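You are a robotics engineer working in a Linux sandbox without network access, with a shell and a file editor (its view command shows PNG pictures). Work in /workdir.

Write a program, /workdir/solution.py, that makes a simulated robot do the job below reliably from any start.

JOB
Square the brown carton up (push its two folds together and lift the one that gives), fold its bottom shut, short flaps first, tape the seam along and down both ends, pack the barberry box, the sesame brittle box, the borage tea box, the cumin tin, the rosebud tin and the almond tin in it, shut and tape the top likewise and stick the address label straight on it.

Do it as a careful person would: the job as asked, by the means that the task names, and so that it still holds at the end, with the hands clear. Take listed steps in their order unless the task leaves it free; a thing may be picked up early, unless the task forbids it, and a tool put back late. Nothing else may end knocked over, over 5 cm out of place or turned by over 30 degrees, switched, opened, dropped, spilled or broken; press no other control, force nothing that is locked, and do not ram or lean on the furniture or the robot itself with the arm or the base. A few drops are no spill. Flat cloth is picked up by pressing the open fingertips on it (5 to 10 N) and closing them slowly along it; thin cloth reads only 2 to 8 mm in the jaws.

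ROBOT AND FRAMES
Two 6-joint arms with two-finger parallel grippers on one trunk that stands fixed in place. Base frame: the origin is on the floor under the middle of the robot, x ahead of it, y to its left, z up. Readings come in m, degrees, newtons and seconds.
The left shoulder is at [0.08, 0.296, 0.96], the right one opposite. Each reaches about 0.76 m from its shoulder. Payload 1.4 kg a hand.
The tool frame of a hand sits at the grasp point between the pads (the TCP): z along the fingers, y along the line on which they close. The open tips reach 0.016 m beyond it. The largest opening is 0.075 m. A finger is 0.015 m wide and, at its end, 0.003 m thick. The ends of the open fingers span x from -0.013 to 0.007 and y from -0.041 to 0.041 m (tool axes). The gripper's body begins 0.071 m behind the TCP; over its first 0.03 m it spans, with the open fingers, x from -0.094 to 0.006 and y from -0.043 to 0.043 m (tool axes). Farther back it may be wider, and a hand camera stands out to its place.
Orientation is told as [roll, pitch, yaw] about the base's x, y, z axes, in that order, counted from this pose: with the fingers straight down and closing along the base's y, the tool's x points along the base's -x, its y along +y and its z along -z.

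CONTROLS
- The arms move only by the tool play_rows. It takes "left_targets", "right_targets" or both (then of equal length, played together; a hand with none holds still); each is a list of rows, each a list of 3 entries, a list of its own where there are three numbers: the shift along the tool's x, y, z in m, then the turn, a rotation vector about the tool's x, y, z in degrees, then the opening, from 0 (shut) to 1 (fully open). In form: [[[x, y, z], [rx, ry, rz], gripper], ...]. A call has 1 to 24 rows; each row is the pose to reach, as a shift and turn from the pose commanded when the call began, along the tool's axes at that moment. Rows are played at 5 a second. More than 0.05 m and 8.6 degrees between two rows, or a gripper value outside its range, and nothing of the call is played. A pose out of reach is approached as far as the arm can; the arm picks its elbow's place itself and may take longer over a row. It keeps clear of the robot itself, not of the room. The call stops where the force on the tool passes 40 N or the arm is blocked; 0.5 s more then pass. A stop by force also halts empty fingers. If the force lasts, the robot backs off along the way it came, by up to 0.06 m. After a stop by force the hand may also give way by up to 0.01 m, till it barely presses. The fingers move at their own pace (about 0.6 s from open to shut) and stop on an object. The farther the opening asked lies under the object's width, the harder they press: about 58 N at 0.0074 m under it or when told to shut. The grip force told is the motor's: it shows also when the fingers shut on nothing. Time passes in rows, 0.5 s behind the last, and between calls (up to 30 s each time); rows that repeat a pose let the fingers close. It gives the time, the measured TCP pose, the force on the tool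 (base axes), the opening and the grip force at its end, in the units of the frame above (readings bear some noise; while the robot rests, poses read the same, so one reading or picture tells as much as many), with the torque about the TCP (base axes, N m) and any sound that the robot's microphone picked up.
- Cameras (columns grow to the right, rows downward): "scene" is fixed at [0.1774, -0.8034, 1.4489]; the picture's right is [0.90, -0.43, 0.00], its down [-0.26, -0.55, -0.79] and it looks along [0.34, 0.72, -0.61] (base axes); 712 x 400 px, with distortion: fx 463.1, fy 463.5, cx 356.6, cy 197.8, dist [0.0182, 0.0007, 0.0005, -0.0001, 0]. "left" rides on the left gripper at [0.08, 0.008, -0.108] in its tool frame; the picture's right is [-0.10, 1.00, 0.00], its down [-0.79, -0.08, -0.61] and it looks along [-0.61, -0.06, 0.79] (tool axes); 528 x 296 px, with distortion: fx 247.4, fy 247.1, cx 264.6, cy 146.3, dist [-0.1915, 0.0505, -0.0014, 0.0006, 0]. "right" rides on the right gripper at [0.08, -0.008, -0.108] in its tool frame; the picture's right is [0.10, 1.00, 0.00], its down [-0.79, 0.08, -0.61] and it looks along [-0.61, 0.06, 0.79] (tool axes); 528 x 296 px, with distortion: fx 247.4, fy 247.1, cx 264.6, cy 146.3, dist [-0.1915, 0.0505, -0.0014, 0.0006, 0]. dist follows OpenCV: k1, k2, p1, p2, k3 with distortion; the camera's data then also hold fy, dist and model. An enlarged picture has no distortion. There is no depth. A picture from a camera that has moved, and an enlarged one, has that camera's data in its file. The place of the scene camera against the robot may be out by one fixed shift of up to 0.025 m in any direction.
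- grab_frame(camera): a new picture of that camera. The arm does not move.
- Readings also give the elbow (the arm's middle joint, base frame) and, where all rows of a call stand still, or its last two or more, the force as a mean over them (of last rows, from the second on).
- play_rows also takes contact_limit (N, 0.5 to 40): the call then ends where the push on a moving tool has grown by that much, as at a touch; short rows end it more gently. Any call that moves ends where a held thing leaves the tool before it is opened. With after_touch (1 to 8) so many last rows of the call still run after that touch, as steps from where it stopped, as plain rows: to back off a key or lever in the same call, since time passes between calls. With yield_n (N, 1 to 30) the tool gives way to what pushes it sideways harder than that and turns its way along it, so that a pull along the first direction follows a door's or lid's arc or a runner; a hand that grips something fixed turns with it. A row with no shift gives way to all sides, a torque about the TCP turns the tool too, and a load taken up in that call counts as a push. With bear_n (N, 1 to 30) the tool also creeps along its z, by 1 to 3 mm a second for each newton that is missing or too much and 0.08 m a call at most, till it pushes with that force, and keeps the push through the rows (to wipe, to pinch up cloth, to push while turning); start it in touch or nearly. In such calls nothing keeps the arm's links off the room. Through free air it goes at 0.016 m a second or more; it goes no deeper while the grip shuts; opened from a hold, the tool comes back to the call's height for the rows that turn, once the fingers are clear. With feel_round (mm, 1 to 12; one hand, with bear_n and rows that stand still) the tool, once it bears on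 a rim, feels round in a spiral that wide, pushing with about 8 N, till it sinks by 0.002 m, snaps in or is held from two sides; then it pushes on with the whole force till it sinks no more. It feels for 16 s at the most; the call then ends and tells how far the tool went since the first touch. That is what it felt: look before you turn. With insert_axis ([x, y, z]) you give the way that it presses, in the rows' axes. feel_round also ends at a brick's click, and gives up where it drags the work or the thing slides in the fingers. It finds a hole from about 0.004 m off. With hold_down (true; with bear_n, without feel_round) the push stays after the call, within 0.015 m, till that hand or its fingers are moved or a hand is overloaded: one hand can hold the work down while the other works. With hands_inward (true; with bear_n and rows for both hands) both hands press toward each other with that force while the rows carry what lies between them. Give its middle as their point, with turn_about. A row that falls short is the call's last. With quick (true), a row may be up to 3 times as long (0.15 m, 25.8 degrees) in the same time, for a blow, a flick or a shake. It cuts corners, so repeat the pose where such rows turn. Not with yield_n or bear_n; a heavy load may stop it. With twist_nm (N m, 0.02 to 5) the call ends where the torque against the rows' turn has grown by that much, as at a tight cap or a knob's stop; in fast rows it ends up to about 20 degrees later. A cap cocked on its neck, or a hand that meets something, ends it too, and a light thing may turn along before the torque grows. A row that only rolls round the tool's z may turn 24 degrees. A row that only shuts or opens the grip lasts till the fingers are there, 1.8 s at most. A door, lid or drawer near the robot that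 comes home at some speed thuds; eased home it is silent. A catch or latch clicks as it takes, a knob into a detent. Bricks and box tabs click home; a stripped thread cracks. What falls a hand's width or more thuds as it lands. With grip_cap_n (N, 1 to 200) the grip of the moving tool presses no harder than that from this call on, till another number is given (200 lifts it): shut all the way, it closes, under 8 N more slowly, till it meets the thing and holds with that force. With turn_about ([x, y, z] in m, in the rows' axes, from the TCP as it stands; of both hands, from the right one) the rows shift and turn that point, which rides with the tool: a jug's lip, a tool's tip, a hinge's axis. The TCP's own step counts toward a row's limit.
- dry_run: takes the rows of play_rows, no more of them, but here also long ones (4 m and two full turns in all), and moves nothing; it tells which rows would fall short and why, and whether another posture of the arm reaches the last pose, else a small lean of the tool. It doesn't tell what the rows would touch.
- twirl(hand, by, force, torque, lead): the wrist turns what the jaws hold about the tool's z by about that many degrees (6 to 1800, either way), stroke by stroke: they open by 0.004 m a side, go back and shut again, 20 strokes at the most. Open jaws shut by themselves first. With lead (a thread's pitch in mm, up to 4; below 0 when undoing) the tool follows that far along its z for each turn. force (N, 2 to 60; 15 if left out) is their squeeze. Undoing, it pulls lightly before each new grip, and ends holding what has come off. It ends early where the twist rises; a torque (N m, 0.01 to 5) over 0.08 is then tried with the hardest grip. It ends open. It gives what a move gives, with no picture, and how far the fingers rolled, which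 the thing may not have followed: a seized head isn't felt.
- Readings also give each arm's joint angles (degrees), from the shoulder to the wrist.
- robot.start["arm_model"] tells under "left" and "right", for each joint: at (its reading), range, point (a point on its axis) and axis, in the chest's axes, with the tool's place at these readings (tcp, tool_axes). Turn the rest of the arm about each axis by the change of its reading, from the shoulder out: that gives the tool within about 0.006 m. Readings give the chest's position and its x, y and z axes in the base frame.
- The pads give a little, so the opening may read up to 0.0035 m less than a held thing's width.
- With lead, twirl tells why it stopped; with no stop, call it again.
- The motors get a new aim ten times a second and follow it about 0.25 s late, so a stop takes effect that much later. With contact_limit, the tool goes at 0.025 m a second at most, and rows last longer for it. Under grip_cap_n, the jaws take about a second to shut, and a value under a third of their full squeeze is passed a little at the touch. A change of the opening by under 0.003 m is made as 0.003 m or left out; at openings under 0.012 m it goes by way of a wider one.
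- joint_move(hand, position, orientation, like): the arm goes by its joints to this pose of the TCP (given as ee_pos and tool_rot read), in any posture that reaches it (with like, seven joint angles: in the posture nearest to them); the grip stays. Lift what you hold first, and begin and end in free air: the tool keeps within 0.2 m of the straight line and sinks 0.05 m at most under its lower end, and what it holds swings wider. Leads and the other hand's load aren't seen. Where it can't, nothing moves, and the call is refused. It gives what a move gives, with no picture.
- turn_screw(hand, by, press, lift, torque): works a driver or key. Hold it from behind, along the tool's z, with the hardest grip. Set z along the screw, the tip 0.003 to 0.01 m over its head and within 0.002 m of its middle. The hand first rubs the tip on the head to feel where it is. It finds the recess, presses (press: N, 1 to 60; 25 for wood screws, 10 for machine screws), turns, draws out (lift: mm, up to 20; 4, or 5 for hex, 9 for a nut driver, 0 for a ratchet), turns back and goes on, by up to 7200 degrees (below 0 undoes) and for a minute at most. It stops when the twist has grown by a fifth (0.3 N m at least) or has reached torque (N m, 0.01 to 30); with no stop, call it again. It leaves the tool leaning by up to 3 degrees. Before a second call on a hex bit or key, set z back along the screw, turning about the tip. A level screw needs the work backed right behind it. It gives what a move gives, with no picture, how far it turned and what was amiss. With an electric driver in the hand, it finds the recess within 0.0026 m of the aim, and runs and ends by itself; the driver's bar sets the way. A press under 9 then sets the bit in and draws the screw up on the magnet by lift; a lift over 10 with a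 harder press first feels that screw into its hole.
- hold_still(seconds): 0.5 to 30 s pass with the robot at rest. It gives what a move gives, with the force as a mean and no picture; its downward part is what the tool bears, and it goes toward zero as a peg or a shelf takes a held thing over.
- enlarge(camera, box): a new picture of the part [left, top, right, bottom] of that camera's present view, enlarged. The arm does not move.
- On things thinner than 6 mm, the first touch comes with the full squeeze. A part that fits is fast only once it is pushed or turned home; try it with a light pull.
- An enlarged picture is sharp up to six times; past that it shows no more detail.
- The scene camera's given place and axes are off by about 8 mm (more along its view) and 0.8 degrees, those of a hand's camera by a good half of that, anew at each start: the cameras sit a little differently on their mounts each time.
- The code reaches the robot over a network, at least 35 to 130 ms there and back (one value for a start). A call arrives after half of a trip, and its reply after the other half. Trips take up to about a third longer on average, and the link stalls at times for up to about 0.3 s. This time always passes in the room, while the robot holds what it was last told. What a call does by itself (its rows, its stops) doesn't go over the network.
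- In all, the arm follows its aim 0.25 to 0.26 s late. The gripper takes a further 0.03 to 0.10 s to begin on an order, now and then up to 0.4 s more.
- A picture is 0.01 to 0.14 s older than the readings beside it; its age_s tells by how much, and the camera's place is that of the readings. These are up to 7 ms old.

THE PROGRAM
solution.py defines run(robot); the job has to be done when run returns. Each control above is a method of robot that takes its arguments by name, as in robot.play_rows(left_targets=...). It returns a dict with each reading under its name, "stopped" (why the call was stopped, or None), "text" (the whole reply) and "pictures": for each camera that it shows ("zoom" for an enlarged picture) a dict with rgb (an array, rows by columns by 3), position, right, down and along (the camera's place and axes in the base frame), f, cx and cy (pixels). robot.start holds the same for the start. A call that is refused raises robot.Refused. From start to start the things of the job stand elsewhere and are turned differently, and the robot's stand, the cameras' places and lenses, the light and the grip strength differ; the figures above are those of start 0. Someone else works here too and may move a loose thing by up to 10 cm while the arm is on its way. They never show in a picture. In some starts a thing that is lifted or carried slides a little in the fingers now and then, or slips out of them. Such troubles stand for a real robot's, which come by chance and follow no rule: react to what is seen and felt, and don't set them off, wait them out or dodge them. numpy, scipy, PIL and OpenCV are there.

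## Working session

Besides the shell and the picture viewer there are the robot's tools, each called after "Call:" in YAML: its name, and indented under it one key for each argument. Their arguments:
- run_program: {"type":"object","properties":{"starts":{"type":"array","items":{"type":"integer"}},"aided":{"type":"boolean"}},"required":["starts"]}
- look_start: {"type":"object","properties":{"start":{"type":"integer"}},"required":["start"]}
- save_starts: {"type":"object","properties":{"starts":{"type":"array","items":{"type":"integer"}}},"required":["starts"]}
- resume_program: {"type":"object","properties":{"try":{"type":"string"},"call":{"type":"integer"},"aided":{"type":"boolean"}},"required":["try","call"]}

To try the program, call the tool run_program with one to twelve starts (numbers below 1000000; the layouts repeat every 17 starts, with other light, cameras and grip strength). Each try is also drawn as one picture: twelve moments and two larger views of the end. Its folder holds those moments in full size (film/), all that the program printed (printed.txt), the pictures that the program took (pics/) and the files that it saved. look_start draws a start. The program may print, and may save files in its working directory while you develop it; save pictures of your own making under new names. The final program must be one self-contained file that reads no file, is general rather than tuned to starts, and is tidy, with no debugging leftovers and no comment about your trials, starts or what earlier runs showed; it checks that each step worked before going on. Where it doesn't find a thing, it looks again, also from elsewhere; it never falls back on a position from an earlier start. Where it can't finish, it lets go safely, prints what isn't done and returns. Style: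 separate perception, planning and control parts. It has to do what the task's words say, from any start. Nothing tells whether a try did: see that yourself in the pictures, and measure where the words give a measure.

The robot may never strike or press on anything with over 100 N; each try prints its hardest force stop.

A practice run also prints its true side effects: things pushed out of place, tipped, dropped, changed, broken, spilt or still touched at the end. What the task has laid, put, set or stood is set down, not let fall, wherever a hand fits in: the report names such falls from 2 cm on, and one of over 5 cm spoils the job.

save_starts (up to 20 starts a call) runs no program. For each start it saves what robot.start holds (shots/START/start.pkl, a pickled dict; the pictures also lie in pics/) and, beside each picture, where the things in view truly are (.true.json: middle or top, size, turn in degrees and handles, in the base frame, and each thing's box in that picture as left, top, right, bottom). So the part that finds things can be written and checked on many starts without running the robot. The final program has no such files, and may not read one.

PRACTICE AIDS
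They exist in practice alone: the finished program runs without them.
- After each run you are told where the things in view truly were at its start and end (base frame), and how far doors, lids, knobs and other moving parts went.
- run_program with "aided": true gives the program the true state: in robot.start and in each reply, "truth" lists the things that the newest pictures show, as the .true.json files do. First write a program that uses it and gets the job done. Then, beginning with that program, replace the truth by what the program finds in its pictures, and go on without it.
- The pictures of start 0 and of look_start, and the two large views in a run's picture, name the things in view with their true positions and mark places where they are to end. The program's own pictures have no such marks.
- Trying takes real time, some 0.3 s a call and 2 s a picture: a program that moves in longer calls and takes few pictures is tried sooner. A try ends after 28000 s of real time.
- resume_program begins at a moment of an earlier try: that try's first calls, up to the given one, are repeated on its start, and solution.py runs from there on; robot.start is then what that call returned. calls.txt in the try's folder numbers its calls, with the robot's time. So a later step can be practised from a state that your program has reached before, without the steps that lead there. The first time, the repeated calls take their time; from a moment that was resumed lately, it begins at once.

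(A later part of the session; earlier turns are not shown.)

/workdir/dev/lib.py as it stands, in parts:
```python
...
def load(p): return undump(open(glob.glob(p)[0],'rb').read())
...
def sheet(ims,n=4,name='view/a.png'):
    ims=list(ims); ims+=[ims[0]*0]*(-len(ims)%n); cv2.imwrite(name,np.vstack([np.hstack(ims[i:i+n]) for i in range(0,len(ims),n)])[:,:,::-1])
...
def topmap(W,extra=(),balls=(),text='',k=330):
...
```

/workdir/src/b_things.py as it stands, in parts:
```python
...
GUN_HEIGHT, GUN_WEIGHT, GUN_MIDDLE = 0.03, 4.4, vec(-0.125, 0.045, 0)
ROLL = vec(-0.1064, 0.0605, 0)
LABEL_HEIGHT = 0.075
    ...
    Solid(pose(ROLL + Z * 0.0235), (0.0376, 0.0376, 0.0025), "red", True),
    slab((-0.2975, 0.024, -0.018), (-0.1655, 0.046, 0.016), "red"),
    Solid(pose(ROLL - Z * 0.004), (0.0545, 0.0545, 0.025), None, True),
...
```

Call:
run_program:
  starts: [0,1,3,4,6,7,8,12,15,16]
  aided: true

```text
start 0: the program ran to its end; ended at 109 s after 75 calls; force stops 0; side effects: none; picture: runs/064_start0/film.png
truly, at the start (base frame, m): brown carton middle [0.444, 0.068, 0.742], turned -88.0 degrees; barberry box middle [0.397, 0.281, 0.758], turned -3.0 degrees; brown carton inside top [0.399, 0.067, 0.818], turned -88.0 degrees; sesame brittle box middle [0.693, 0.408, 0.755], turned -106.0 degrees; borage tea box middle [0.676, 0.06, 0.76], turned 10.0 degrees; cumin tin middle [0.393, 0.407, 0.759], turned -2.0 degrees; rosebud tin middle [0.495, 0.242, 0.76], turned 177.0 degrees; almond tin middle [0.61, 0.235, 0.76], turned 11.0 degrees; address label middle [0.479, -0.459, 0.815], turned -127.0 degrees; brown carton back bottom flap middle [0.361, -0.085, 0.751], turned to 0.0 degrees (shut 90.0, open 0.0); brown carton right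 bottom flap middle [0.366, -0.12, 0.744], turned to -0.0 degrees (shut 90.0, open 0.0); brown carton front bottom flap middle [0.355, 0.065, 0.742], turned to 0.0 degrees (shut 90.0, open 0.0); brown carton left bottom flap middle [0.357, 0.1, 0.748], turned to 0.0 degrees (shut 90.0, open 0.0); brown carton back wall middle [0.45, -0.081, 0.751], turned to 178.0 degrees (shut 90.0, open 0.0); brown carton left wall middle [0.442, 0.103, 0.748], turned to 2.0 degrees (shut 90.0, open 0.0); brown carton right wall middle [0.451, -0.117, 0.744], turned to 2.0 degrees (shut 90.0, open 0.0)
truly, at the end (base frame, m): brown carton middle [0.444, 0.068, 0.742], turned -88.0 degrees; barberry box middle [0.397, 0.281, 0.758], turned -3.0 degrees; brown carton inside top [0.399, 0.067, 0.818], turned -88.0 degrees; sesame brittle box middle [0.693, 0.408, 0.755], turned -106.0 degrees; borage tea box middle [0.676, 0.06, 0.76], turned 10.0 degrees; cumin tin middle [0.393, 0.407, 0.759], turned -2.0 degrees; rosebud tin middle [0.495, 0.242, 0.76], turned 177.0 degrees; almond tin middle [0.61, 0.235, 0.76], turned 11.0 degrees; address label middle [0.479, -0.459, 0.815], turned -127.0 degrees; label feeder middle [0.5, -0.474, 0.777], turned -127.0 degrees
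truly, parts that move: brown carton back bottom flap turns from 90 (shut) to 0 (open) degrees: 0 at the start, 0 to 0 on the way, 0 at the end; brown carton right bottom flap turns from 90 (shut) to 0 (open) degrees: -0 at the start, -0 to -0 on the way, -0 at the end; brown carton front bottom flap turns from 90 (shut) to 0 (open) degrees: 0 at the start, 0 to 0 on the way, 0 at the end; brown carton left bottom flap turns from 90 (shut) to 0 (open) degrees: 0 at the start, 0 to 0 on the way, 0 at the end; brown carton back wall turns from 90 (shut) to 0 (open) degrees: 178 at the start, 178 to 178 on the way, 178 at the end; brown carton left wall turns from 90 (shut) to 0 (open) degrees: 2 at the start, 2 to 2 on the way, 2 at the end; brown carton right wall turns from 90 (shut) to 0 (open) degrees: 2 at the start, 2 to 2 on the way, 2 at the end; brown carton left top flap turns from 90 (shut) to 0 (open) degrees: 0 at the start, 0 to 0 on the way, 0 at the end

start 1: the program ran to its end; ended at 106 s after 75 calls; force stops 0; side effects: none; picture: runs/064_start1/film.png
truly, at the start (base frame, m): brown carton middle [0.505, 0.025, 0.742], turned -90.0 degrees; barberry box middle [0.354, 0.188, 0.758], turned 74.0 degrees; brown carton inside top [0.46, 0.025, 0.818], turned -90.0 degrees; sesame brittle box middle [0.693, 0.108, 0.755], turned 18.0 degrees; borage tea box middle [0.512, 0.234, 0.76], turned -37.0 degrees; cumin tin middle [0.666, 0.256, 0.759], turned 32.0 degrees; rosebud tin middle [0.508, 0.332, 0.76], turned -98.0 degrees; almond tin middle [0.61, 0.396, 0.76], turned 67.0 degrees; address label middle [0.56, -0.49, 0.815], turned -90.0 degrees; brown carton back bottom flap middle [0.416, -0.125, 0.751], turned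 to 0.0 degrees (shut 90.0, open 0.0); brown carton front bottom flap middle [0.416, 0.025, 0.742], turned to 0.0 degrees (shut 90.0, open 0.0); brown carton right bottom flap middle [0.42, -0.16, 0.744], turned to -0.0 degrees (shut 90.0, open 0.0); brown carton left bottom flap middle [0.42, 0.06, 0.748], turned to 0.0 degrees (shut 90.0, open 0.0); brown carton back wall middle [0.505, -0.125, 0.751], turned to 178.0 degrees (shut 90.0, open 0.0); brown carton right wall middle [0.505, -0.16, 0.744], turned to 2.0 degrees (shut 90.0, open 0.0); brown carton left wall middle [0.505, 0.06, 0.748], turned to 2.0 degrees (shut 90.0, open 0.0)
truly, at the end (base frame, m): brown carton middle [0.505, 0.025, 0.742], turned -90.0 degrees; barberry box middle [0.354, 0.188, 0.758], turned 74.0 degrees; brown carton inside top [0.46, 0.025, 0.818], turned -90.0 degrees; sesame brittle box middle [0.693, 0.108, 0.755], turned 18.0 degrees; borage tea box middle [0.512, 0.234, 0.76], turned -37.0 degrees; cumin tin middle [0.666, 0.256, 0.759], turned 32.0 degrees; rosebud tin middle [0.508, 0.332, 0.76], turned -98.0 degrees; almond tin middle [0.61, 0.396, 0.76], turned 67.0 degrees; address label middle [0.56, -0.49, 0.815], turned -90.0 degrees; red tape gun middle [0.518, -0.336, 0.769], turned 2.0 degrees; label feeder middle [0.586, -0.49, 0.777], turned -90.0 degrees
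truly, parts that move: brown carton back bottom flap turns from 90 (shut) to 0 (open) degrees: 0 at the start, 0 to 0 on the way, 0 at the end; brown carton front bottom flap turns from 90 (shut) to 0 (open) degrees: 0 at the start, 0 to 0 on the way, 0 at the end; brown carton right bottom flap turns from 90 (shut) to 0 (open) degrees: -0 at the start, -0 to -0 on the way, -0 at the end; brown carton left bottom flap turns from 90 (shut) to 0 (open) degrees: 0 at the start, 0 to 0 on the way, 0 at the end; brown carton back wall turns from 90 (shut) to 0 (open) degrees: 178 at the start, 178 to 178 on the way, 178 at the end; brown carton right wall turns from 90 (shut) to 0 (open) degrees: 2 at the start, 2 to 2 on the way, 2 at the end; brown carton left wall turns from 90 (shut) to 0 (open) degrees: 2 at the start, 2 to 2 on the way, 2 at the end; brown carton left top flap turns from 90 (shut) to 0 (open) degrees: 0 at the start, 0 to 0 on the way, 0 at the end

start 3: the program ran to its end; ended at 104 s after 75 calls; force stops 0; side effects: none; picture: runs/064_start3/film.png
truly, at the start (base frame, m): brown carton middle [0.387, 0.019, 0.742], turned -79.0 degrees; barberry box middle [0.517, 0.302, 0.758], turned 75.0 degrees; brown carton inside top [0.344, 0.01, 0.818], turned -79.0 degrees; sesame brittle box middle [0.624, 0.383, 0.755], turned 128.0 degrees; borage tea box middle [0.626, 0.225, 0.76], turned -11.0 degrees; cumin tin middle [0.414, 0.323, 0.759], turned -89.0 degrees; rosebud tin middle [0.397, 0.412, 0.76], turned 39.0 degrees; almond tin middle [0.562, 0.139, 0.76], turned 178.0 degrees; address label middle [0.456, -0.532, 0.815], turned -125.0 degrees; brown carton back bottom flap middle [0.33, -0.146, 0.751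], turned to 0.0 degrees (shut 90.0, open 0.0); brown carton front bottom flap middle [0.3, 0.001, 0.742], turned to 0.0 degrees (shut 90.0, open 0.0); brown carton left bottom flap middle [0.297, 0.037, 0.748], turned to 0.0 degrees (shut 90.0, open 0.0); brown carton back wall middle [0.417, -0.128, 0.751], turned to 178.0 degrees (shut 90.0, open 0.0); brown carton left wall middle [0.38, 0.053, 0.748], turned to 2.0 degrees (shut 90.0, open 0.0); brown carton left top flap middle [0.464, 0.07, 0.748], turned to 0.0 degrees (shut 90.0, open 0.0); brown carton back top flap middle [0.504, -0.11, 0.751], turned to 0.0 degrees (shut 90.0, open 0.0)
truly, at the end (base frame, m): brown carton middle [0.387, 0.019, 0.742], turned -79.0 degrees; barberry box middle [0.517, 0.302, 0.758], turned 75.0 degrees; brown carton inside top [0.344, 0.01, 0.818], turned -79.0 degrees; sesame brittle box middle [0.624, 0.383, 0.755], turned 128.0 degrees; borage tea box middle [0.626, 0.225, 0.76], turned -11.0 degrees; cumin tin middle [0.414, 0.323, 0.759], turned -89.0 degrees; rosebud tin middle [0.397, 0.412, 0.76], turned 39.0 degrees; almond tin middle [0.562, 0.139, 0.76], turned 178.0 degrees; address label middle [0.456, -0.532, 0.815], turned -125.0 degrees; label feeder middle [0.478, -0.547, 0.777], turned -125.0 degrees; red tape gun middle [0.491, -0.332, 0.769], turned -13.0 degrees
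truly, parts that move: brown carton back bottom flap turns from 90 (shut) to 0 (open) degrees: 0 at the start, 0 to 0 on the way, 0 at the end; brown carton front bottom flap turns from 90 (shut) to 0 (open) degrees: 0 at the start, 0 to 0 on the way, 0 at the end; brown carton left bottom flap turns from 90 (shut) to 0 (open) degrees: 0 at the start, 0 to 0 on the way, 0 at the end; brown carton back wall turns from 90 (shut) to 0 (open) degrees: 178 at the start, 178 to 178 on the way, 178 at the end; brown carton left wall turns from 90 (shut) to 0 (open) degrees: 2 at the start, 2 to 2 on the way, 2 at the end; brown carton left top flap turns from 90 (shut) to 0 (open) degrees: 0 at the start, 0 to 0 on the way, 0 at the end; brown carton back top flap turns from 90 (shut) to 0 (open) degrees: 0 at the start, 0 to 0 on the way, 0 at the end; brown carton front top flap turns from 90 (shut) to 0 (open) degrees: 0 at the start, 0 to 0 on the way, 0 at the end

start 4: the program ran to its end; ended at 111 s after 75 calls; force stops 0; side effects: none; picture: runs/064_start4/film.png
truly, at the start (base frame, m): brown carton middle [0.376, 0.088, 0.742], turned -84.0 degrees; barberry box middle [0.3, 0.323, 0.758], turned -156.0 degrees; brown carton inside top [0.331, 0.084, 0.818], turned -84.0 degrees; sesame brittle box middle [0.568, 0.303, 0.755], turned 111.0 degrees; borage tea box middle [0.444, 0.316, 0.76], turned -10.0 degrees; cumin tin middle [0.292, 0.475, 0.759], turned -97.0 degrees; rosebud tin middle [0.445, 0.412, 0.76], turned 98.0 degrees; almond tin middle [0.435, 0.549, 0.76], turned 152.0 degrees; address label middle [0.455, -0.415, 0.815], turned -97.0 degrees; brown carton back bottom flap middle [0.302, -0.07, 0.751],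 turned to 0.0 degrees (shut 90.0, open 0.0); brown carton front bottom flap middle [0.287, 0.079, 0.742], turned to 0.0 degrees (shut 90.0, open 0.0); brown carton left bottom flap middle [0.288, 0.115, 0.748], turned to 0.0 degrees (shut 90.0, open 0.0); brown carton back wall middle [0.39, -0.061, 0.751], turned to 178.0 degrees (shut 90.0, open 0.0); brown carton left wall middle [0.372, 0.123, 0.748], turned to 2.0 degrees (shut 90.0, open 0.0); brown carton back top flap middle [0.479, -0.053, 0.751], turned to 0.0 degrees (shut 90.0, open 0.0); brown carton front top flap middle [0.464, 0.097, 0.742], turned to 0.0 degrees (shut 90.0, open 0.0)
truly, at the end (base frame, m): brown carton middle [0.376, 0.088, 0.742], turned -84.0 degrees; barberry box middle [0.3, 0.323, 0.758], turned -156.0 degrees; brown carton inside top [0.331, 0.084, 0.818], turned -84.0 degrees; sesame brittle box middle [0.568, 0.303, 0.755], turned 111.0 degrees; borage tea box middle [0.444, 0.316, 0.76], turned -10.0 degrees; cumin tin middle [0.292, 0.475, 0.759], turned -97.0 degrees; rosebud tin middle [0.445, 0.412, 0.76], turned 98.0 degrees; almond tin middle [0.435, 0.549, 0.76], turned 152.0 degrees; address label middle [0.455, -0.415, 0.815], turned -97.0 degrees; label feeder middle [0.481, -0.419, 0.777], turned -97.0 degrees; red tape gun middle [0.353, -0.246, 0.769], turned -3.0 degrees
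truly, parts that move: brown carton back bottom flap turns from 90 (shut) to 0 (open) degrees: 0 at the start, 0 to 0 on the way, 0 at the end; brown carton front bottom flap turns from 90 (shut) to 0 (open) degrees: 0 at the start, 0 to 0 on the way, 0 at the end; brown carton left bottom flap turns from 90 (shut) to 0 (open) degrees: 0 at the start, 0 to 0 on the way, 0 at the end; brown carton back wall turns from 90 (shut) to 0 (open) degrees: 178 at the start, 178 to 178 on the way, 178 at the end; brown carton left wall turns from 90 (shut) to 0 (open) degrees: 2 at the start, 2 to 2 on the way, 2 at the end; brown carton back top flap turns from 90 (shut) to 0 (open) degrees: 0 at the start, 0 to 0 on the way, 0 at the end; brown carton front top flap turns from 90 (shut) to 0 (open) degrees: 0 at the start, 0 to 0 on the way, 0 at the end; brown carton left top flap turns from 90 (shut) to 0 (open) degrees: 0 at the start, 0 to 0 on the way, 0 at the end

start 6: the program ran to its end; ended at 109 s after 75 calls; force stops 0; side effects: none; picture: runs/064_start6/film.png
truly, at the start (base frame, m): barberry box middle [0.369, 0.366, 0.758], turned 66.0 degrees; brown carton inside top [0.46, 0.075, 0.818], turned -90.0 degrees; sesame brittle box middle [0.515, 0.295, 0.755], turned -95.0 degrees; borage tea box middle [0.499, 0.433, 0.76], turned 177.0 degrees; cumin tin middle [0.647, 0.305, 0.759], turned -107.0 degrees; rosebud tin middle [0.677, 0.17, 0.76], turned -102.0 degrees; almond tin middle [0.714, 0.412, 0.76], turned 141.0 degrees; address label middle [0.56, -0.44, 0.815], turned -90.0 degrees; brown carton back bottom flap middle [0.416, -0.075, 0.751], turned to 0.0 degrees (shut 90.0, open 0.0); brown carton right bottom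 flap middle [0.42, -0.11, 0.744], turned to -0.0 degrees (shut 90.0, open 0.0); brown carton front bottom flap middle [0.416, 0.075, 0.742], turned to 0.0 degrees (shut 90.0, open 0.0); brown carton left bottom flap middle [0.42, 0.11, 0.748], turned to 0.0 degrees (shut 90.0, open 0.0); brown carton back wall middle [0.505, -0.075, 0.751], turned to 178.0 degrees (shut 90.0, open 0.0); brown carton right wall middle [0.505, -0.11, 0.744], turned to 2.0 degrees (shut 90.0, open 0.0); brown carton left wall middle [0.505, 0.11, 0.748], turned to 2.0 degrees (shut 90.0, open 0.0); brown carton back top flap middle [0.594, -0.075, 0.751], turned to 0.0 degrees (shut 90.0, open 0.0)
truly, at the end (base frame, m): brown carton middle [0.505, 0.075, 0.742], turned -90.0 degrees; barberry box middle [0.369, 0.366, 0.758], turned 66.0 degrees; brown carton inside top [0.46, 0.075, 0.818], turned -90.0 degrees; sesame brittle box middle [0.515, 0.295, 0.755], turned -95.0 degrees; borage tea box middle [0.499, 0.433, 0.76], turned 177.0 degrees; cumin tin middle [0.647, 0.305, 0.759], turned -107.0 degrees; rosebud tin middle [0.677, 0.17, 0.76], turned -102.0 degrees; almond tin middle [0.714, 0.412, 0.76], turned 141.0 degrees; address label middle [0.56, -0.44, 0.815], turned -90.0 degrees; label feeder middle [0.586, -0.44, 0.777], turned -90.0 degrees
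truly, parts that move: brown carton back bottom flap turns from 90 (shut) to 0 (open) degrees: 0 at the start, 0 to 0 on the way, 0 at the end; brown carton right bottom flap turns from 90 (shut) to 0 (open) degrees: -0 at the start, -0 to -0 on the way, -0 at the end; brown carton front bottom flap turns from 90 (shut) to 0 (open) degrees: 0 at the start, 0 to 0 on the way, 0 at the end; brown carton left bottom flap turns from 90 (shut) to 0 (open) degrees: 0 at the start, 0 to 0 on the way, 0 at the end; brown carton back wall turns from 90 (shut) to 0 (open) degrees: 178 at the start, 178 to 178 on the way, 178 at the end; brown carton right wall turns from 90 (shut) to 0 (open) degrees: 2 at the start, 2 to 2 on the way, 2 at the end; brown carton left wall turns from 90 (shut) to 0 (open) degrees: 2 at the start, 2 to 2 on the way, 2 at the end; brown carton back top flap turns from 90 (shut) to 0 (open) degrees: 0 at the start, 0 to 0 on the way, 0 at the end

start 7: the program ran to its end; ended at 105 s after 75 calls; force stops 0; side effects: none; picture: runs/064_start7/film.png
truly, at the start (base frame, m): brown carton middle [0.398, 0.059, 0.742], turned -85.0 degrees; barberry box middle [0.356, 0.477, 0.758], turned -8.0 degrees; brown carton inside top [0.354, 0.055, 0.818], turned -85.0 degrees; sesame brittle box middle [0.415, 0.356, 0.755], turned 69.0 degrees; borage tea box middle [0.56, 0.303, 0.76], turned -118.0 degrees; cumin tin middle [0.378, 0.244, 0.759], turned -31.0 degrees; rosebud tin middle [0.31, 0.385, 0.76], turned -150.0 degrees; almond tin middle [0.579, 0.161, 0.76], turned -130.0 degrees; address label middle [0.409, -0.471, 0.815], turned -84.0 degrees; brown carton front bottom flap middle [0.31, 0.052, 0.742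], turned to 0.0 degrees (shut 90.0, open 0.0); brown carton back bottom flap middle [0.322, -0.097, 0.751], turned to 0.0 degrees (shut 90.0, open 0.0); brown carton left bottom flap middle [0.311, 0.087, 0.748], turned to 0.0 degrees (shut 90.0, open 0.0); brown carton right bottom flap middle [0.328, -0.132, 0.744], turned to -0.0 degrees (shut 90.0, open 0.0); brown carton left wall middle [0.396, 0.094, 0.748], turned to 2.0 degrees (shut 90.0, open 0.0); brown carton back wall middle [0.41, -0.09, 0.751], turned to 178.0 degrees (shut 90.0, open 0.0); brown carton right wall middle [0.413, -0.126, 0.744], turned to 2.0 degrees (shut 90.0, open 0.0)
truly, at the end (base frame, m): brown carton middle [0.398, 0.059, 0.742], turned -85.0 degrees; barberry box middle [0.356, 0.477, 0.758], turned -8.0 degrees; brown carton inside top [0.354, 0.055, 0.818], turned -85.0 degrees; sesame brittle box middle [0.415, 0.356, 0.755], turned 69.0 degrees; borage tea box middle [0.56, 0.303, 0.76], turned -118.0 degrees; cumin tin middle [0.378, 0.244, 0.759], turned -31.0 degrees; rosebud tin middle [0.31, 0.385, 0.76], turned -150.0 degrees; almond tin middle [0.579, 0.161, 0.76], turned -130.0 degrees; address label middle [0.409, -0.471, 0.815], turned -84.0 degrees; label feeder middle [0.435, -0.468, 0.777], turned -84.0 degrees; red tape gun middle [0.486, -0.301, 0.769], turned 5.0 degrees
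truly, parts that move: brown carton front bottom flap turns from 90 (shut) to 0 (open) degrees: 0 at the start, 0 to 0 on the way, 0 at the end; brown carton back bottom flap turns from 90 (shut) to 0 (open) degrees: 0 at the start, 0 to 0 on the way, 0 at the end; brown carton left bottom flap turns from 90 (shut) to 0 (open) degrees: 0 at the start, 0 to 0 on the way, 0 at the end; brown carton right bottom flap turns from 90 (shut) to 0 (open) degrees: -0 at the start, -0 to -0 on the way, -0 at the end; brown carton left wall turns from 90 (shut) to 0 (open) degrees: 2 at the start, 2 to 2 on the way, 2 at the end; brown carton back wall turns from 90 (shut) to 0 (open) degrees: 178 at the start, 178 to 178 on the way, 178 at the end; brown carton right wall turns from 90 (shut) to 0 (open) degrees: 2 at the start, 2 to 2 on the way, 2 at the end; brown carton left top flap turns from 90 (shut) to 0 (open) degrees: 0 at the start, 0 to 0 on the way, 0 at the end

start 8: the program ran to its end; ended at 110 s after 75 calls; force stops 0; side effects: none; picture: runs/064_start8/film.png
truly, at the start (base frame, m): barberry box middle [0.636, 0.499, 0.758], turned 174.0 degrees; brown carton inside top [0.46, 0.125, 0.818], turned -90.0 degrees; sesame brittle box middle [0.562, 0.327, 0.755], turned 147.0 degrees; borage tea box middle [0.673, 0.249, 0.76], turned -111.0 degrees; cumin tin middle [0.375, 0.496, 0.759], turned -49.0 degrees; rosebud tin middle [0.394, 0.415, 0.76], turned -14.0 degrees; almond tin middle [0.702, 0.408, 0.76], turned -156.0 degrees; address label middle [0.56, -0.39, 0.815], turned -90.0 degrees; brown carton back bottom flap middle [0.416, -0.025, 0.751], turned to 0.0 degrees (shut 90.0, open 0.0); brown carton right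 bottom flap middle [0.42, -0.06, 0.744], turned to -0.0 degrees (shut 90.0, open 0.0); brown carton left bottom flap middle [0.42, 0.16, 0.748], turned to 0.0 degrees (shut 90.0, open 0.0); brown carton front bottom flap middle [0.416, 0.125, 0.742], turned to 0.0 degrees (shut 90.0, open 0.0); brown carton back wall middle [0.505, -0.025, 0.751], turned to 178.0 degrees (shut 90.0, open 0.0); brown carton right wall middle [0.505, -0.06, 0.744], turned to 2.0 degrees (shut 90.0, open 0.0); brown carton left wall middle [0.505, 0.16, 0.748], turned to 2.0 degrees (shut 90.0, open 0.0); brown carton back top flap middle [0.594, -0.025, 0.751], turned to 0.0 degrees (shut 90.0, open 0.0)
truly, at the end (base frame, m): brown carton middle [0.505, 0.125, 0.742], turned -90.0 degrees; barberry box middle [0.636, 0.499, 0.758], turned 174.0 degrees; brown carton inside top [0.46, 0.125, 0.818], turned -90.0 degrees; sesame brittle box middle [0.562, 0.327, 0.755], turned 147.0 degrees; borage tea box middle [0.673, 0.249, 0.76], turned -111.0 degrees; cumin tin middle [0.375, 0.496, 0.759], turned -49.0 degrees; rosebud tin middle [0.394, 0.415, 0.76], turned -14.0 degrees; almond tin middle [0.702, 0.408, 0.76], turned -156.0 degrees; address label middle [0.56, -0.39, 0.815], turned -90.0 degrees
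truly, parts that move: brown carton back bottom flap turns from 90 (shut) to 0 (open) degrees: 0 at the start, 0 to 0 on the way, 0 at the end; brown carton right bottom flap turns from 90 (shut) to 0 (open) degrees: -0 at the start, -0 to -0 on the way, -0 at the end; brown carton left bottom flap turns from 90 (shut) to 0 (open) degrees: 0 at the start, 0 to 0 on the way, 0 at the end; brown carton front bottom flap turns from 90 (shut) to 0 (open) degrees: 0 at the start, 0 to 0 on the way, 0 at the end; brown carton back wall turns from 90 (shut) to 0 (open) degrees: 178 at the start, 178 to 178 on the way, 178 at the end; brown carton right wall turns from 90 (shut) to 0 (open) degrees: 2 at the start, 2 to 2 on the way, 2 at the end; brown carton left wall turns from 90 (shut) to 0 (open) degrees: 2 at the start, 2 to 2 on the way, 2 at the end; brown carton back top flap turns from 90 (shut) to 0 (open) degrees: 0 at the start, 0 to 0 on the way, 0 at the end

start 12: the program ran to its end; ended at 106 s after 75 calls; force stops 0; side effects: none; picture: runs/064_start12/film.png
truly, at the start (base frame, m): brown carton middle [0.505, 0.125, 0.742], turned -90.0 degrees; barberry box middle [0.381, 0.286, 0.758], turned -171.0 degrees; brown carton inside top [0.46, 0.125, 0.818], turned -90.0 degrees; sesame brittle box middle [0.723, 0.37, 0.755], turned 120.0 degrees; borage tea box middle [0.692, 0.161, 0.76], turned -44.0 degrees; cumin tin middle [0.59, 0.45, 0.759], turned 136.0 degrees; rosebud tin middle [0.519, 0.317, 0.76], turned 61.0 degrees; almond tin middle [0.685, 0.52, 0.76], turned 73.0 degrees; address label middle [0.56, -0.39, 0.815], turned -90.0 degrees; brown carton back bottom flap middle [0.416, -0.025, 0.751],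 turned to 0.0 degrees (shut 90.0, open 0.0); brown carton front bottom flap middle [0.416, 0.125, 0.742], turned to 0.0 degrees (shut 90.0, open 0.0); brown carton back wall middle [0.505, -0.025, 0.751], turned to 178.0 degrees (shut 90.0, open 0.0); brown carton left bottom flap middle [0.42, 0.16, 0.748], turned to 0.0 degrees (shut 90.0, open 0.0); brown carton left wall middle [0.505, 0.16, 0.748], turned to 2.0 degrees (shut 90.0, open 0.0); brown carton back top flap middle [0.594, -0.025, 0.751], turned to 0.0 degrees (shut 90.0, open 0.0); red tape gun middle [0.518, -0.236, 0.769], turned 2.0 degrees
truly, at the end (base frame, m): brown carton middle [0.505, 0.125, 0.742], turned -90.0 degrees; barberry box middle [0.381, 0.286, 0.758], turned -171.0 degrees; brown carton inside top [0.46, 0.125, 0.818], turned -90.0 degrees; sesame brittle box middle [0.723, 0.37, 0.755], turned 120.0 degrees; borage tea box middle [0.692, 0.161, 0.76], turned -44.0 degrees; cumin tin middle [0.59, 0.45, 0.759], turned 136.0 degrees; rosebud tin middle [0.519, 0.317, 0.76], turned 61.0 degrees; almond tin middle [0.685, 0.52, 0.76], turned 73.0 degrees; address label middle [0.56, -0.39, 0.815], turned -90.0 degrees
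truly, parts that move: brown carton back bottom flap turns from 90 (shut) to 0 (open) degrees: 0 at the start, 0 to 0 on the way, 0 at the end; brown carton front bottom flap turns from 90 (shut) to 0 (open) degrees: 0 at the start, 0 to 0 on the way, 0 at the end; brown carton back wall turns from 90 (shut) to 0 (open) degrees: 178 at the start, 178 to 178 on the way, 178 at the end; brown carton left bottom flap turns from 90 (shut) to 0 (open) degrees: 0 at the start, 0 to 0 on the way, 0 at the end; brown carton left wall turns from 90 (shut) to 0 (open) degrees: 2 at the start, 2 to 2 on the way, 2 at the end; brown carton back top flap turns from 90 (shut) to 0 (open) degrees: 0 at the start, 0 to 0 on the way, 0 at the end; brown carton left top flap turns from 90 (shut) to 0 (open) degrees: 0 at the start, 0 to 0 on the way, 0 at the end; brown carton front top flap turns from 90 (shut) to 0 (open) degrees: 0 at the start, 0 to 0 on the way, 0 at the end

start 15: the program ran to its end; ended at 108 s after 75 calls; force stops 0; side effects: none; picture: runs/064_start15/film.png
truly, at the start (base frame, m): brown carton middle [0.47, 0.058, 0.742], turned -90.0 degrees; barberry box middle [0.267, 0.325, 0.758], turned -83.0 degrees; brown carton inside top [0.425, 0.058, 0.818], turned -90.0 degrees; sesame brittle box middle [0.442, 0.457, 0.755], turned 81.0 degrees; borage tea box middle [0.618, 0.25, 0.76], turned 4.0 degrees; cumin tin middle [0.485, 0.266, 0.759], turned 5.0 degrees; rosebud tin middle [0.328, 0.53, 0.76], turned 65.0 degrees; almond tin middle [0.352, 0.276, 0.76], turned -155.0 degrees; address label middle [0.483, -0.478, 0.815], turned -63.0 degrees; brown carton back bottom flap middle [0.38, -0.092, 0.751], turned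 to 0.0 degrees (shut 90.0, open 0.0); brown carton right bottom flap middle [0.384, -0.127, 0.744], turned to -0.0 degrees (shut 90.0, open 0.0); brown carton front bottom flap middle [0.381, 0.058, 0.742], turned to 0.0 degrees (shut 90.0, open 0.0); brown carton left bottom flap middle [0.385, 0.093, 0.748], turned to 0.0 degrees (shut 90.0, open 0.0); brown carton back wall middle [0.469, -0.092, 0.751], turned to 178.0 degrees (shut 90.0, open 0.0); brown carton right wall middle [0.469, -0.128, 0.744], turned to 2.0 degrees (shut 90.0, open 0.0); brown carton left wall middle [0.47, 0.093, 0.748], turned to 2.0 degrees (shut 90.0, open 0.0)
truly, at the end (base frame, m): brown carton middle [0.47, 0.058, 0.742], turned -90.0 degrees; brown carton inside top [0.425, 0.058, 0.818], turned -90.0 degrees; sesame brittle box middle [0.442, 0.457, 0.755], turned 81.0 degrees; borage tea box middle [0.618, 0.25, 0.76], turned 4.0 degrees; cumin tin middle [0.485, 0.266, 0.759], turned 5.0 degrees; rosebud tin middle [0.328, 0.53, 0.76], turned 65.0 degrees; almond tin middle [0.352, 0.276, 0.76], turned -155.0 degrees; address label middle [0.483, -0.478, 0.815], turned -63.0 degrees; label feeder middle [0.507, -0.466, 0.777], turned -63.0 degrees; red tape gun middle [0.466, -0.268, 0.769], turned -7.0 degrees
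truly, parts that move: brown carton back bottom flap turns from 90 (shut) to 0 (open) degrees: 0 at the start, 0 to 0 on the way, 0 at the end; brown carton right bottom flap turns from 90 (shut) to 0 (open) degrees: -0 at the start, -0 to -0 on the way, -0 at the end; brown carton front bottom flap turns from 90 (shut) to 0 (open) degrees: 0 at the start, 0 to 0 on the way, 0 at the end; brown carton left bottom flap turns from 90 (shut) to 0 (open) degrees: 0 at the start, 0 to 0 on the way, 0 at the end; brown carton back wall turns from 90 (shut) to 0 (open) degrees: 178 at the start, 178 to 178 on the way, 178 at the end; brown carton right wall turns from 90 (shut) to 0 (open) degrees: 2 at the start, 2 to 2 on the way, 2 at the end; brown carton left wall turns from 90 (shut) to 0 (open) degrees: 2 at the start, 2 to 2 on the way, 2 at the end; brown carton left top flap turns from 90 (shut) to 0 (open) degrees: 0 at the start, 0 to 0 on the way, 0 at the end

start 16: the program ran to its end; ended at 108 s after 75 calls; force stops 0; side effects: none; picture: runs/064_start16/film.png
truly, at the start (base frame, m): brown carton middle [0.48, -0.032, 0.742], turned -74.0 degrees; barberry box middle [0.711, 0.262, 0.758], turned -138.0 degrees; brown carton inside top [0.437, -0.045, 0.818], turned -74.0 degrees; sesame brittle box middle [0.488, 0.17, 0.755], turned 72.0 degrees; borage tea box middle [0.681, 0.102, 0.76], turned 79.0 degrees; cumin tin middle [0.512, 0.373, 0.759], turned -65.0 degrees; rosebud tin middle [0.588, 0.142, 0.76], turned -101.0 degrees; almond tin middle [0.476, 0.287, 0.76], turned -58.0 degrees; address label middle [0.453, -0.553, 0.815], turned -85.0 degrees; brown carton left bottom flap middle [0.388, -0.022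, 0.748], turned to 0.0 degrees (shut 90.0, open 0.0); brown carton front bottom flap middle [0.394, -0.057, 0.742], turned to 0.0 degrees (shut 90.0, open 0.0); brown carton back bottom flap middle [0.435, -0.201, 0.751], turned to 0.0 degrees (shut 90.0, open 0.0); brown carton left wall middle [0.47, 0.001, 0.748], turned to 2.0 degrees (shut 90.0, open 0.0); brown carton back wall middle [0.521, -0.177, 0.751], turned to 178.0 degrees (shut 90.0, open 0.0); brown carton left top flap middle [0.552, 0.025, 0.748], turned to 0.0 degrees (shut 90.0, open 0.0); brown carton front top flap middle [0.565, -0.008, 0.742], turned to 0.0 degrees (shut 90.0, open 0.0)
truly, at the end (base frame, m): brown carton middle [0.48, -0.032, 0.742], turned -74.0 degrees; barberry box middle [0.711, 0.262, 0.758], turned -138.0 degrees; brown carton inside top [0.437, -0.045, 0.818], turned -74.0 degrees; sesame brittle box middle [0.488, 0.17, 0.755], turned 72.0 degrees; borage tea box middle [0.681, 0.102, 0.76], turned 79.0 degrees; cumin tin middle [0.512, 0.373, 0.759], turned -65.0 degrees; rosebud tin middle [0.588, 0.142, 0.76], turned -101.0 degrees; almond tin middle [0.476, 0.287, 0.76], turned -58.0 degrees; address label middle [0.453, -0.553, 0.815], turned -85.0 degrees; label feeder middle [0.479, -0.55, 0.777], turned -85.0 degrees
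truly, parts that move: brown carton left bottom flap turns from 90 (shut) to 0 (open) degrees: 0 at the start, 0 to 0 on the way, 0 at the end; brown carton front bottom flap turns from 90 (shut) to 0 (open) degrees: 0 at the start, 0 to 0 on the way, 0 at the end; brown carton back bottom flap turns from 90 (shut) to 0 (open) degrees: 0 at the start, 0 to 0 on the way, 0 at the end; brown carton left wall turns from 90 (shut) to 0 (open) degrees: 2 at the start, 2 to 2 on the way, 2 at the end; brown carton back wall turns from 90 (shut) to 0 (open) degrees: 178 at the start, 178 to 178 on the way, 178 at the end; brown carton left top flap turns from 90 (shut) to 0 (open) degrees: 0 at the start, 0 to 0 on the way, 0 at the end; brown carton front top flap turns from 90 (shut) to 0 (open) degrees: 0 at the start, 0 to 0 on the way, 0 at the end; brown carton right bottom flap turns from 90 (shut) to 0 (open) degrees: -0 at the start, -0 to -0 on the way, -0 at the end
```

```bash
cd /workdir; for n in 0 1 3 4 6 7 8 12 15 16; do echo -n "$n "; cat runs/064_start$n/log.txt; cp runs/064_start$n/w.pkl dev/w$n.pkl; done; mv dev/w31.pkl dev/w14.pkl
sed -i 's/        if s.half.max()>.2: .*/        if s.half.max()>.2: C=np.vstack([C[1::2],[a+(b-a)*(TABLE-a[2])\/(b[2]-a[2]) for a,b in zip(C[::2],C[1::2])]])/' dev/lib.py
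cat > /tmp/m.py <<'EOF'
exec(open('/workdir/dev/lib.py').read())
sheet([topmap(load(f'/workdir/dev/w{n}.pkl')[0].world,text=str(n),k=240) for n in range(17)],4)
EOF
python3 /tmp/m.py
```

```text
0 [109] 53 barb -1,-3,-0.8d | sesa 1,-6,-0.7d | bora -3,-6,3.2d | cumi 1,-3 | rose -1,-5 | almo -0,-7 | tape -4,-6,0.8d | addr -6,-6,0.1d | cart -2,-6,-0.1d
1 [106] 70 barb -6,-5,-0.6d | sesa -6,-6,1.4d | bora -6,-5,0.8d | cumi -6,-6 | rose -5,-4 | almo -5,-4 | tape -4,-6,1.1d | addr -5,-6,0.0d | cart -5,-7,0.1d
3 [104] 76 barb -9,3,0.1d | sesa -10,3,-0.2d | bora -10,3,-0.1d | cumi -10,3 | rose -10,3 | almo -8,2 | tape -6,-0,1.2d | addr -5,-2,0.4d | cart -8,-0,0.7d
4 [110] 73 barb -1,3,0.6d | sesa 1,3,-0.3d | bora -0,3,-0.5d | cumi -1,3 | rose 0,3 | almo -1,4 | tape 1,1,0.5d | addr 1,0,-0.3d | cart 0,2,-0.4d
6 [108] 77 barb -4,2,0.2d | sesa -3,2,-0.5d | bora -4,3,-0.1d | cumi -3,2 | rose -2,1 | almo -2,4 | tape -1,-1,1.5d | addr -0,-1,0.1d | cart -2,-0,0.2d
7 [105] 59 barb -9,9,-0.2d | sesa -8,9,0.3d | bora -6,9,-0.1d | cumi -7,8 | rose -8,9 | almo -6,9 | tape -3,7,1.7d | addr -3,6,0.6d | cart -5,7,-0.1d
8 [110] 44 barb 3,-3,-0.7d | sesa 2,-3,-0.1d | bora 2,-5,-2.0d | cumi 3,-1 | rose 2,-1 | almo 5,-4 | tape -1,-4,0.6d | addr -2,-4,-0.4d | cart 1,-4,-0.3d
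12 [106] 67 barb -1,-2,-0.6d | sesa 0,-5,-0.5d | bora -2,-5,-0.9d | cumi 1,-4 | rose 0,-3 | almo 3,-5 | tape -4,-5,0.6d | addr -6,-6,-0.5d | cart -1,-5,-0.4d
15 [108] 68 barb -10,2,1.7d | sesa -9,4,-0.1d | bora -9,2,-0.1d | cumi -9,2 | rose -11,3 | almo -9,3 | tape -6,1,0.5d | addr -5,1,-0.3d | cart -7,0,-0.2d
16 [108] 74 barb -9,2,0.4d | sesa -8,1,0.5d | bora -7,1,-0.4d | cumi -9,2 | rose -8,1 | almo -9,1 | tape -3,-0,0.5d | addr -3,-1,0.2d | cart -7,-0,0.2d
```

View /workdir/view/a.png

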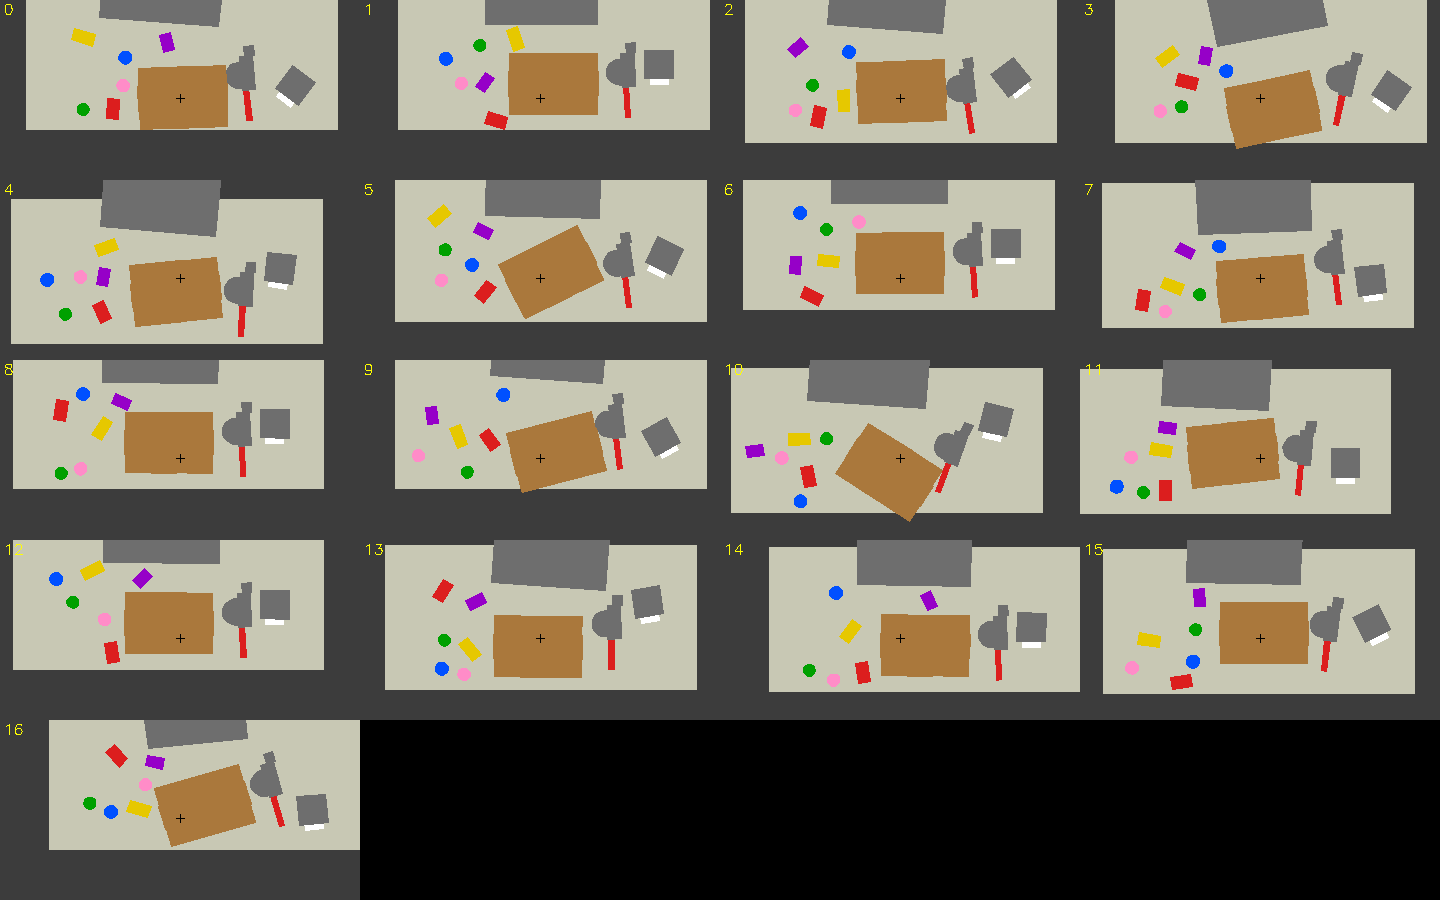

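```bash
cd /workdir; sed -i 's/ROLL = vec(-0.1064, 0.0605, 0)/ROLL = vec(-0.1064, 0.061, 0)/; s/slab((-0.2975, 0.024, -0.018), (-0.1655, 0.046, 0.016), "red")/slab((-0.2975, 0.023, -0.018), (-0.1655, 0.045, 0.016), "red")/' src/b_things.py
for r in 043 045 046; do echo "== $r"; sed -n "/^def run(/,\$p" runs/$r*/solution.py | cut -c1-220; grep -v -e " move" -e " fix" runs/$r*/log.txt | cut -c1-100 | awk 'NR%2==1' | head -14; done
```

```text
== 043
def run(robot):
    A=Arms(robot); h='right'; F=gungrip(True,20)
    c,u,w,th=tube(A); v=np.cross(u,Z); R=Roll(A,c+u*0.0055-v*0.019-Z*0.0065,u,F)
    L=A.cmd['left']; LM=A.meas('left')
    left=lambda f: L@inverse(LM)@loaded('left',LM,-u*(f@u)*0.7)
    R.go(-0.135,-0.045,0); R.go(-0.135,-0.045,0)
    R.go(-0.122,-0.045,0,0,5,left=left(u*5))
    follow(R,0.045,lambda s:0,lambda a:np.interp(a,[0,45,90],[5,4.5,9]),3.0,left)
    A.zoom(c-u*0.1,0.07)
    follow(R,0.12,lambda s:0,lambda a:10,2.0)
    A.zoom(c-u*0.06,0.07)
CMD0={'left':np.array([[-0.8334617512965218, 0.5179663242879252, 0.19248998942643397, 0.2888839862055276], [0.5195086831584005, 0.8532021925597026, -0.04644078740008422, 0.10718898430797902], [-0.18828764497108624, 0.061
GRIP0= {'left': 0.6, 'right': 0.0}
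_run=run
def run(robot):
    try: _run(robot)
    except Stop: print('STOP')
[230.2] -135,-45 aNone -> [-131.6   -3.   -51.8] psi-1 F-4.7,3.3,-2.8 d-2,4 
[234.2] -122,-45 a0 -> [-120.9   -4.2  -46.7] psi-1 F-7.1,0.6,-3.3 d0,6 
s-16 a0 Ft2.8 [-122.    2.  -18.] psi-0 F-4,-6 
s10 a8 Ft2.4 [-120.   -0.    8.] psi0 F-11,-1 
s13 a35 Ft2.5 [-119.   -1.   11.] psi0 F-3,-3 heard: rip
s19 a60 Ft2.7 [-114.   -2.   14.] psi0 F-8,2 
s22 a71 Ft3.7 [-111.   -3.   15.] psi-0 F-8,4 
s23 a75 Ft5.1 [-109.   -3.   15.] psi-0 F-2,0 
s26 a81 Ft6.4 [-107.   -3.   15.] psi-0 F-5,3 
s27 a87 Ft7.7 [-106.   -3.   14.] psi-0 F-9,7 
s139 a90 Ft8.5 [ 5. -0. 22.] psi-14 F4,3 heard: rip
== 045
def run(robot):
    A=Arms(robot); h='right'; F=gungrip(True,20)
    c=vec(0.440,-0.012,0.915); u=level(151); v=np.cross(u,Z); R=Roll(A,c-u*0.006-v*0.005-Z*0.0065,u,F); T=anchor(c,u,0,0.055,45,-50,0)
    R.go(0.108,0.018,56,90,1,0)
    R.go(0.12,0.016,56); R.go(0.126,0.0,56); R.go(0.126,-0.012,56); A.zoom(c+u*0.11,0.06)
    R.go(0.12,-0.014,56); R.go(0.12,-0.014,56,180,2); R.go(0.12,-0.016,56,180,5,left=loaded('left',T,-Z*14+u*3)); A.zoom(c+u*0.11,0.06)
    for z in(-0.028,-0.04,-0.05): R.go(0.12,z,56,180,5,gain=0.4)
    A.zoom(c+u*0.11,0.06); A.state()
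CMD0={'left':np.array([[-0.9538212488640857, 0.2972149213665193, 0.04345475500391072, 0.4422852150513645], [0.22644738696445949, 0.8065533777077478, -0.5460707187216611, 0.07623187949197437], [-0.19734894515128404, -0.51
GRIP0= {'left': 0, 'right': 0.0}
_run=run
def run(robot):
    try: _run(robot)
    except Stop: print('STOP')
[279.4] 108,18 a90 -> [105.3  -4.8  16.5] psi57 F0.4,-1.6,-1.6 d2,0 
[282.0] 126,0 aNone -> [127.6   2.1   2.2] psi56 F-0.2,-0.5,-3.2 d0,0 
[284.5] 120,-14 aNone -> [123.8   1.7 -16.8] psi56 F2.4,2.1,-3.5 d-2,2 
[287.1] 120,-16 a180 -> [120.9   0.  -15. ] psi56 F6.7,2.4,-3.7 d-0,2 heard: rip
[289.8] 120,-40 a180 -> [121.4   2.3 -34.3] psi56 F5.8,0.3,-2.2 d0,-4 heard: rip
[291.0]  ([0.401, -0.076, 0.866], -29.0, 90) bb=90 fb=90 lb=90 rb=90
== 046
def run(robot):
    A=Arms(robot); h='right'; F=gungrip(True,20)
    c=vec(0.440,-0.012,0.915); u=level(151); v=np.cross(u,Z); R=Roll(A,c-u*0.006-v*0.005-Z*0.0065,u,F); R.d=-Z*0.005
    R.go(0.12,-0.058,56,180,5,gain=0.3)
    for psi in(48,42,36,30,24,18):
        b=0.0256*cosd(psi)-0.012*sind(psi)
        R.go(0.108+max(0.012,b),-0.058,psi,180,5,gain=0.3)
        if 'snap' in heard(A): break
    A.zoom(c+u*0.11,0.08)
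    R.go(0.15,-0.058,psi); R.go(0.17,-0.03,psi); A.zoom(c+u*0.11,0.1)
    LM=A.meas('left'); A.move(left=shifted(LM,Z*0.05))
    A.move(right=guncmd(gundown(c+u*0.1-v*0.16+Z*0.06,151,10),F))
    A.move(left=pose((0.25,0.18,0.93),tool_axes(-u*0.5-Z,u)),joint=True); A.look('left')
CMD0={'left':np.array([[-0.9641003824516755, 0.2651508274790676, -0.014334965772499436, 0.42645938782859094], [0.23174268513446672, 0.8138155939812286, -0.5329160411168415, 0.07907186772904826], [-0.1296371105941522, -0.
GRIP0= {'left': 0, 'right': 0.0}
_run=run
def run(robot):
    try: _run(robot)
    except Stop: print('STOP')
[292.4] 120,-58 a180 -> [121.6   4.3 -55.9] psi56 F6.1,0.5,-1.7 d0,-6 
[295.8] 120,-58 a180 -> [120.8   3.9 -58.4] psi42 F6.5,0.4,-3.6 d0,-5 
[300.6] 150,-58 aNone -> [150.3  -8.7 -68.5] psi36 F-0.7,-1.1,-3.6 d-0,-0 
```

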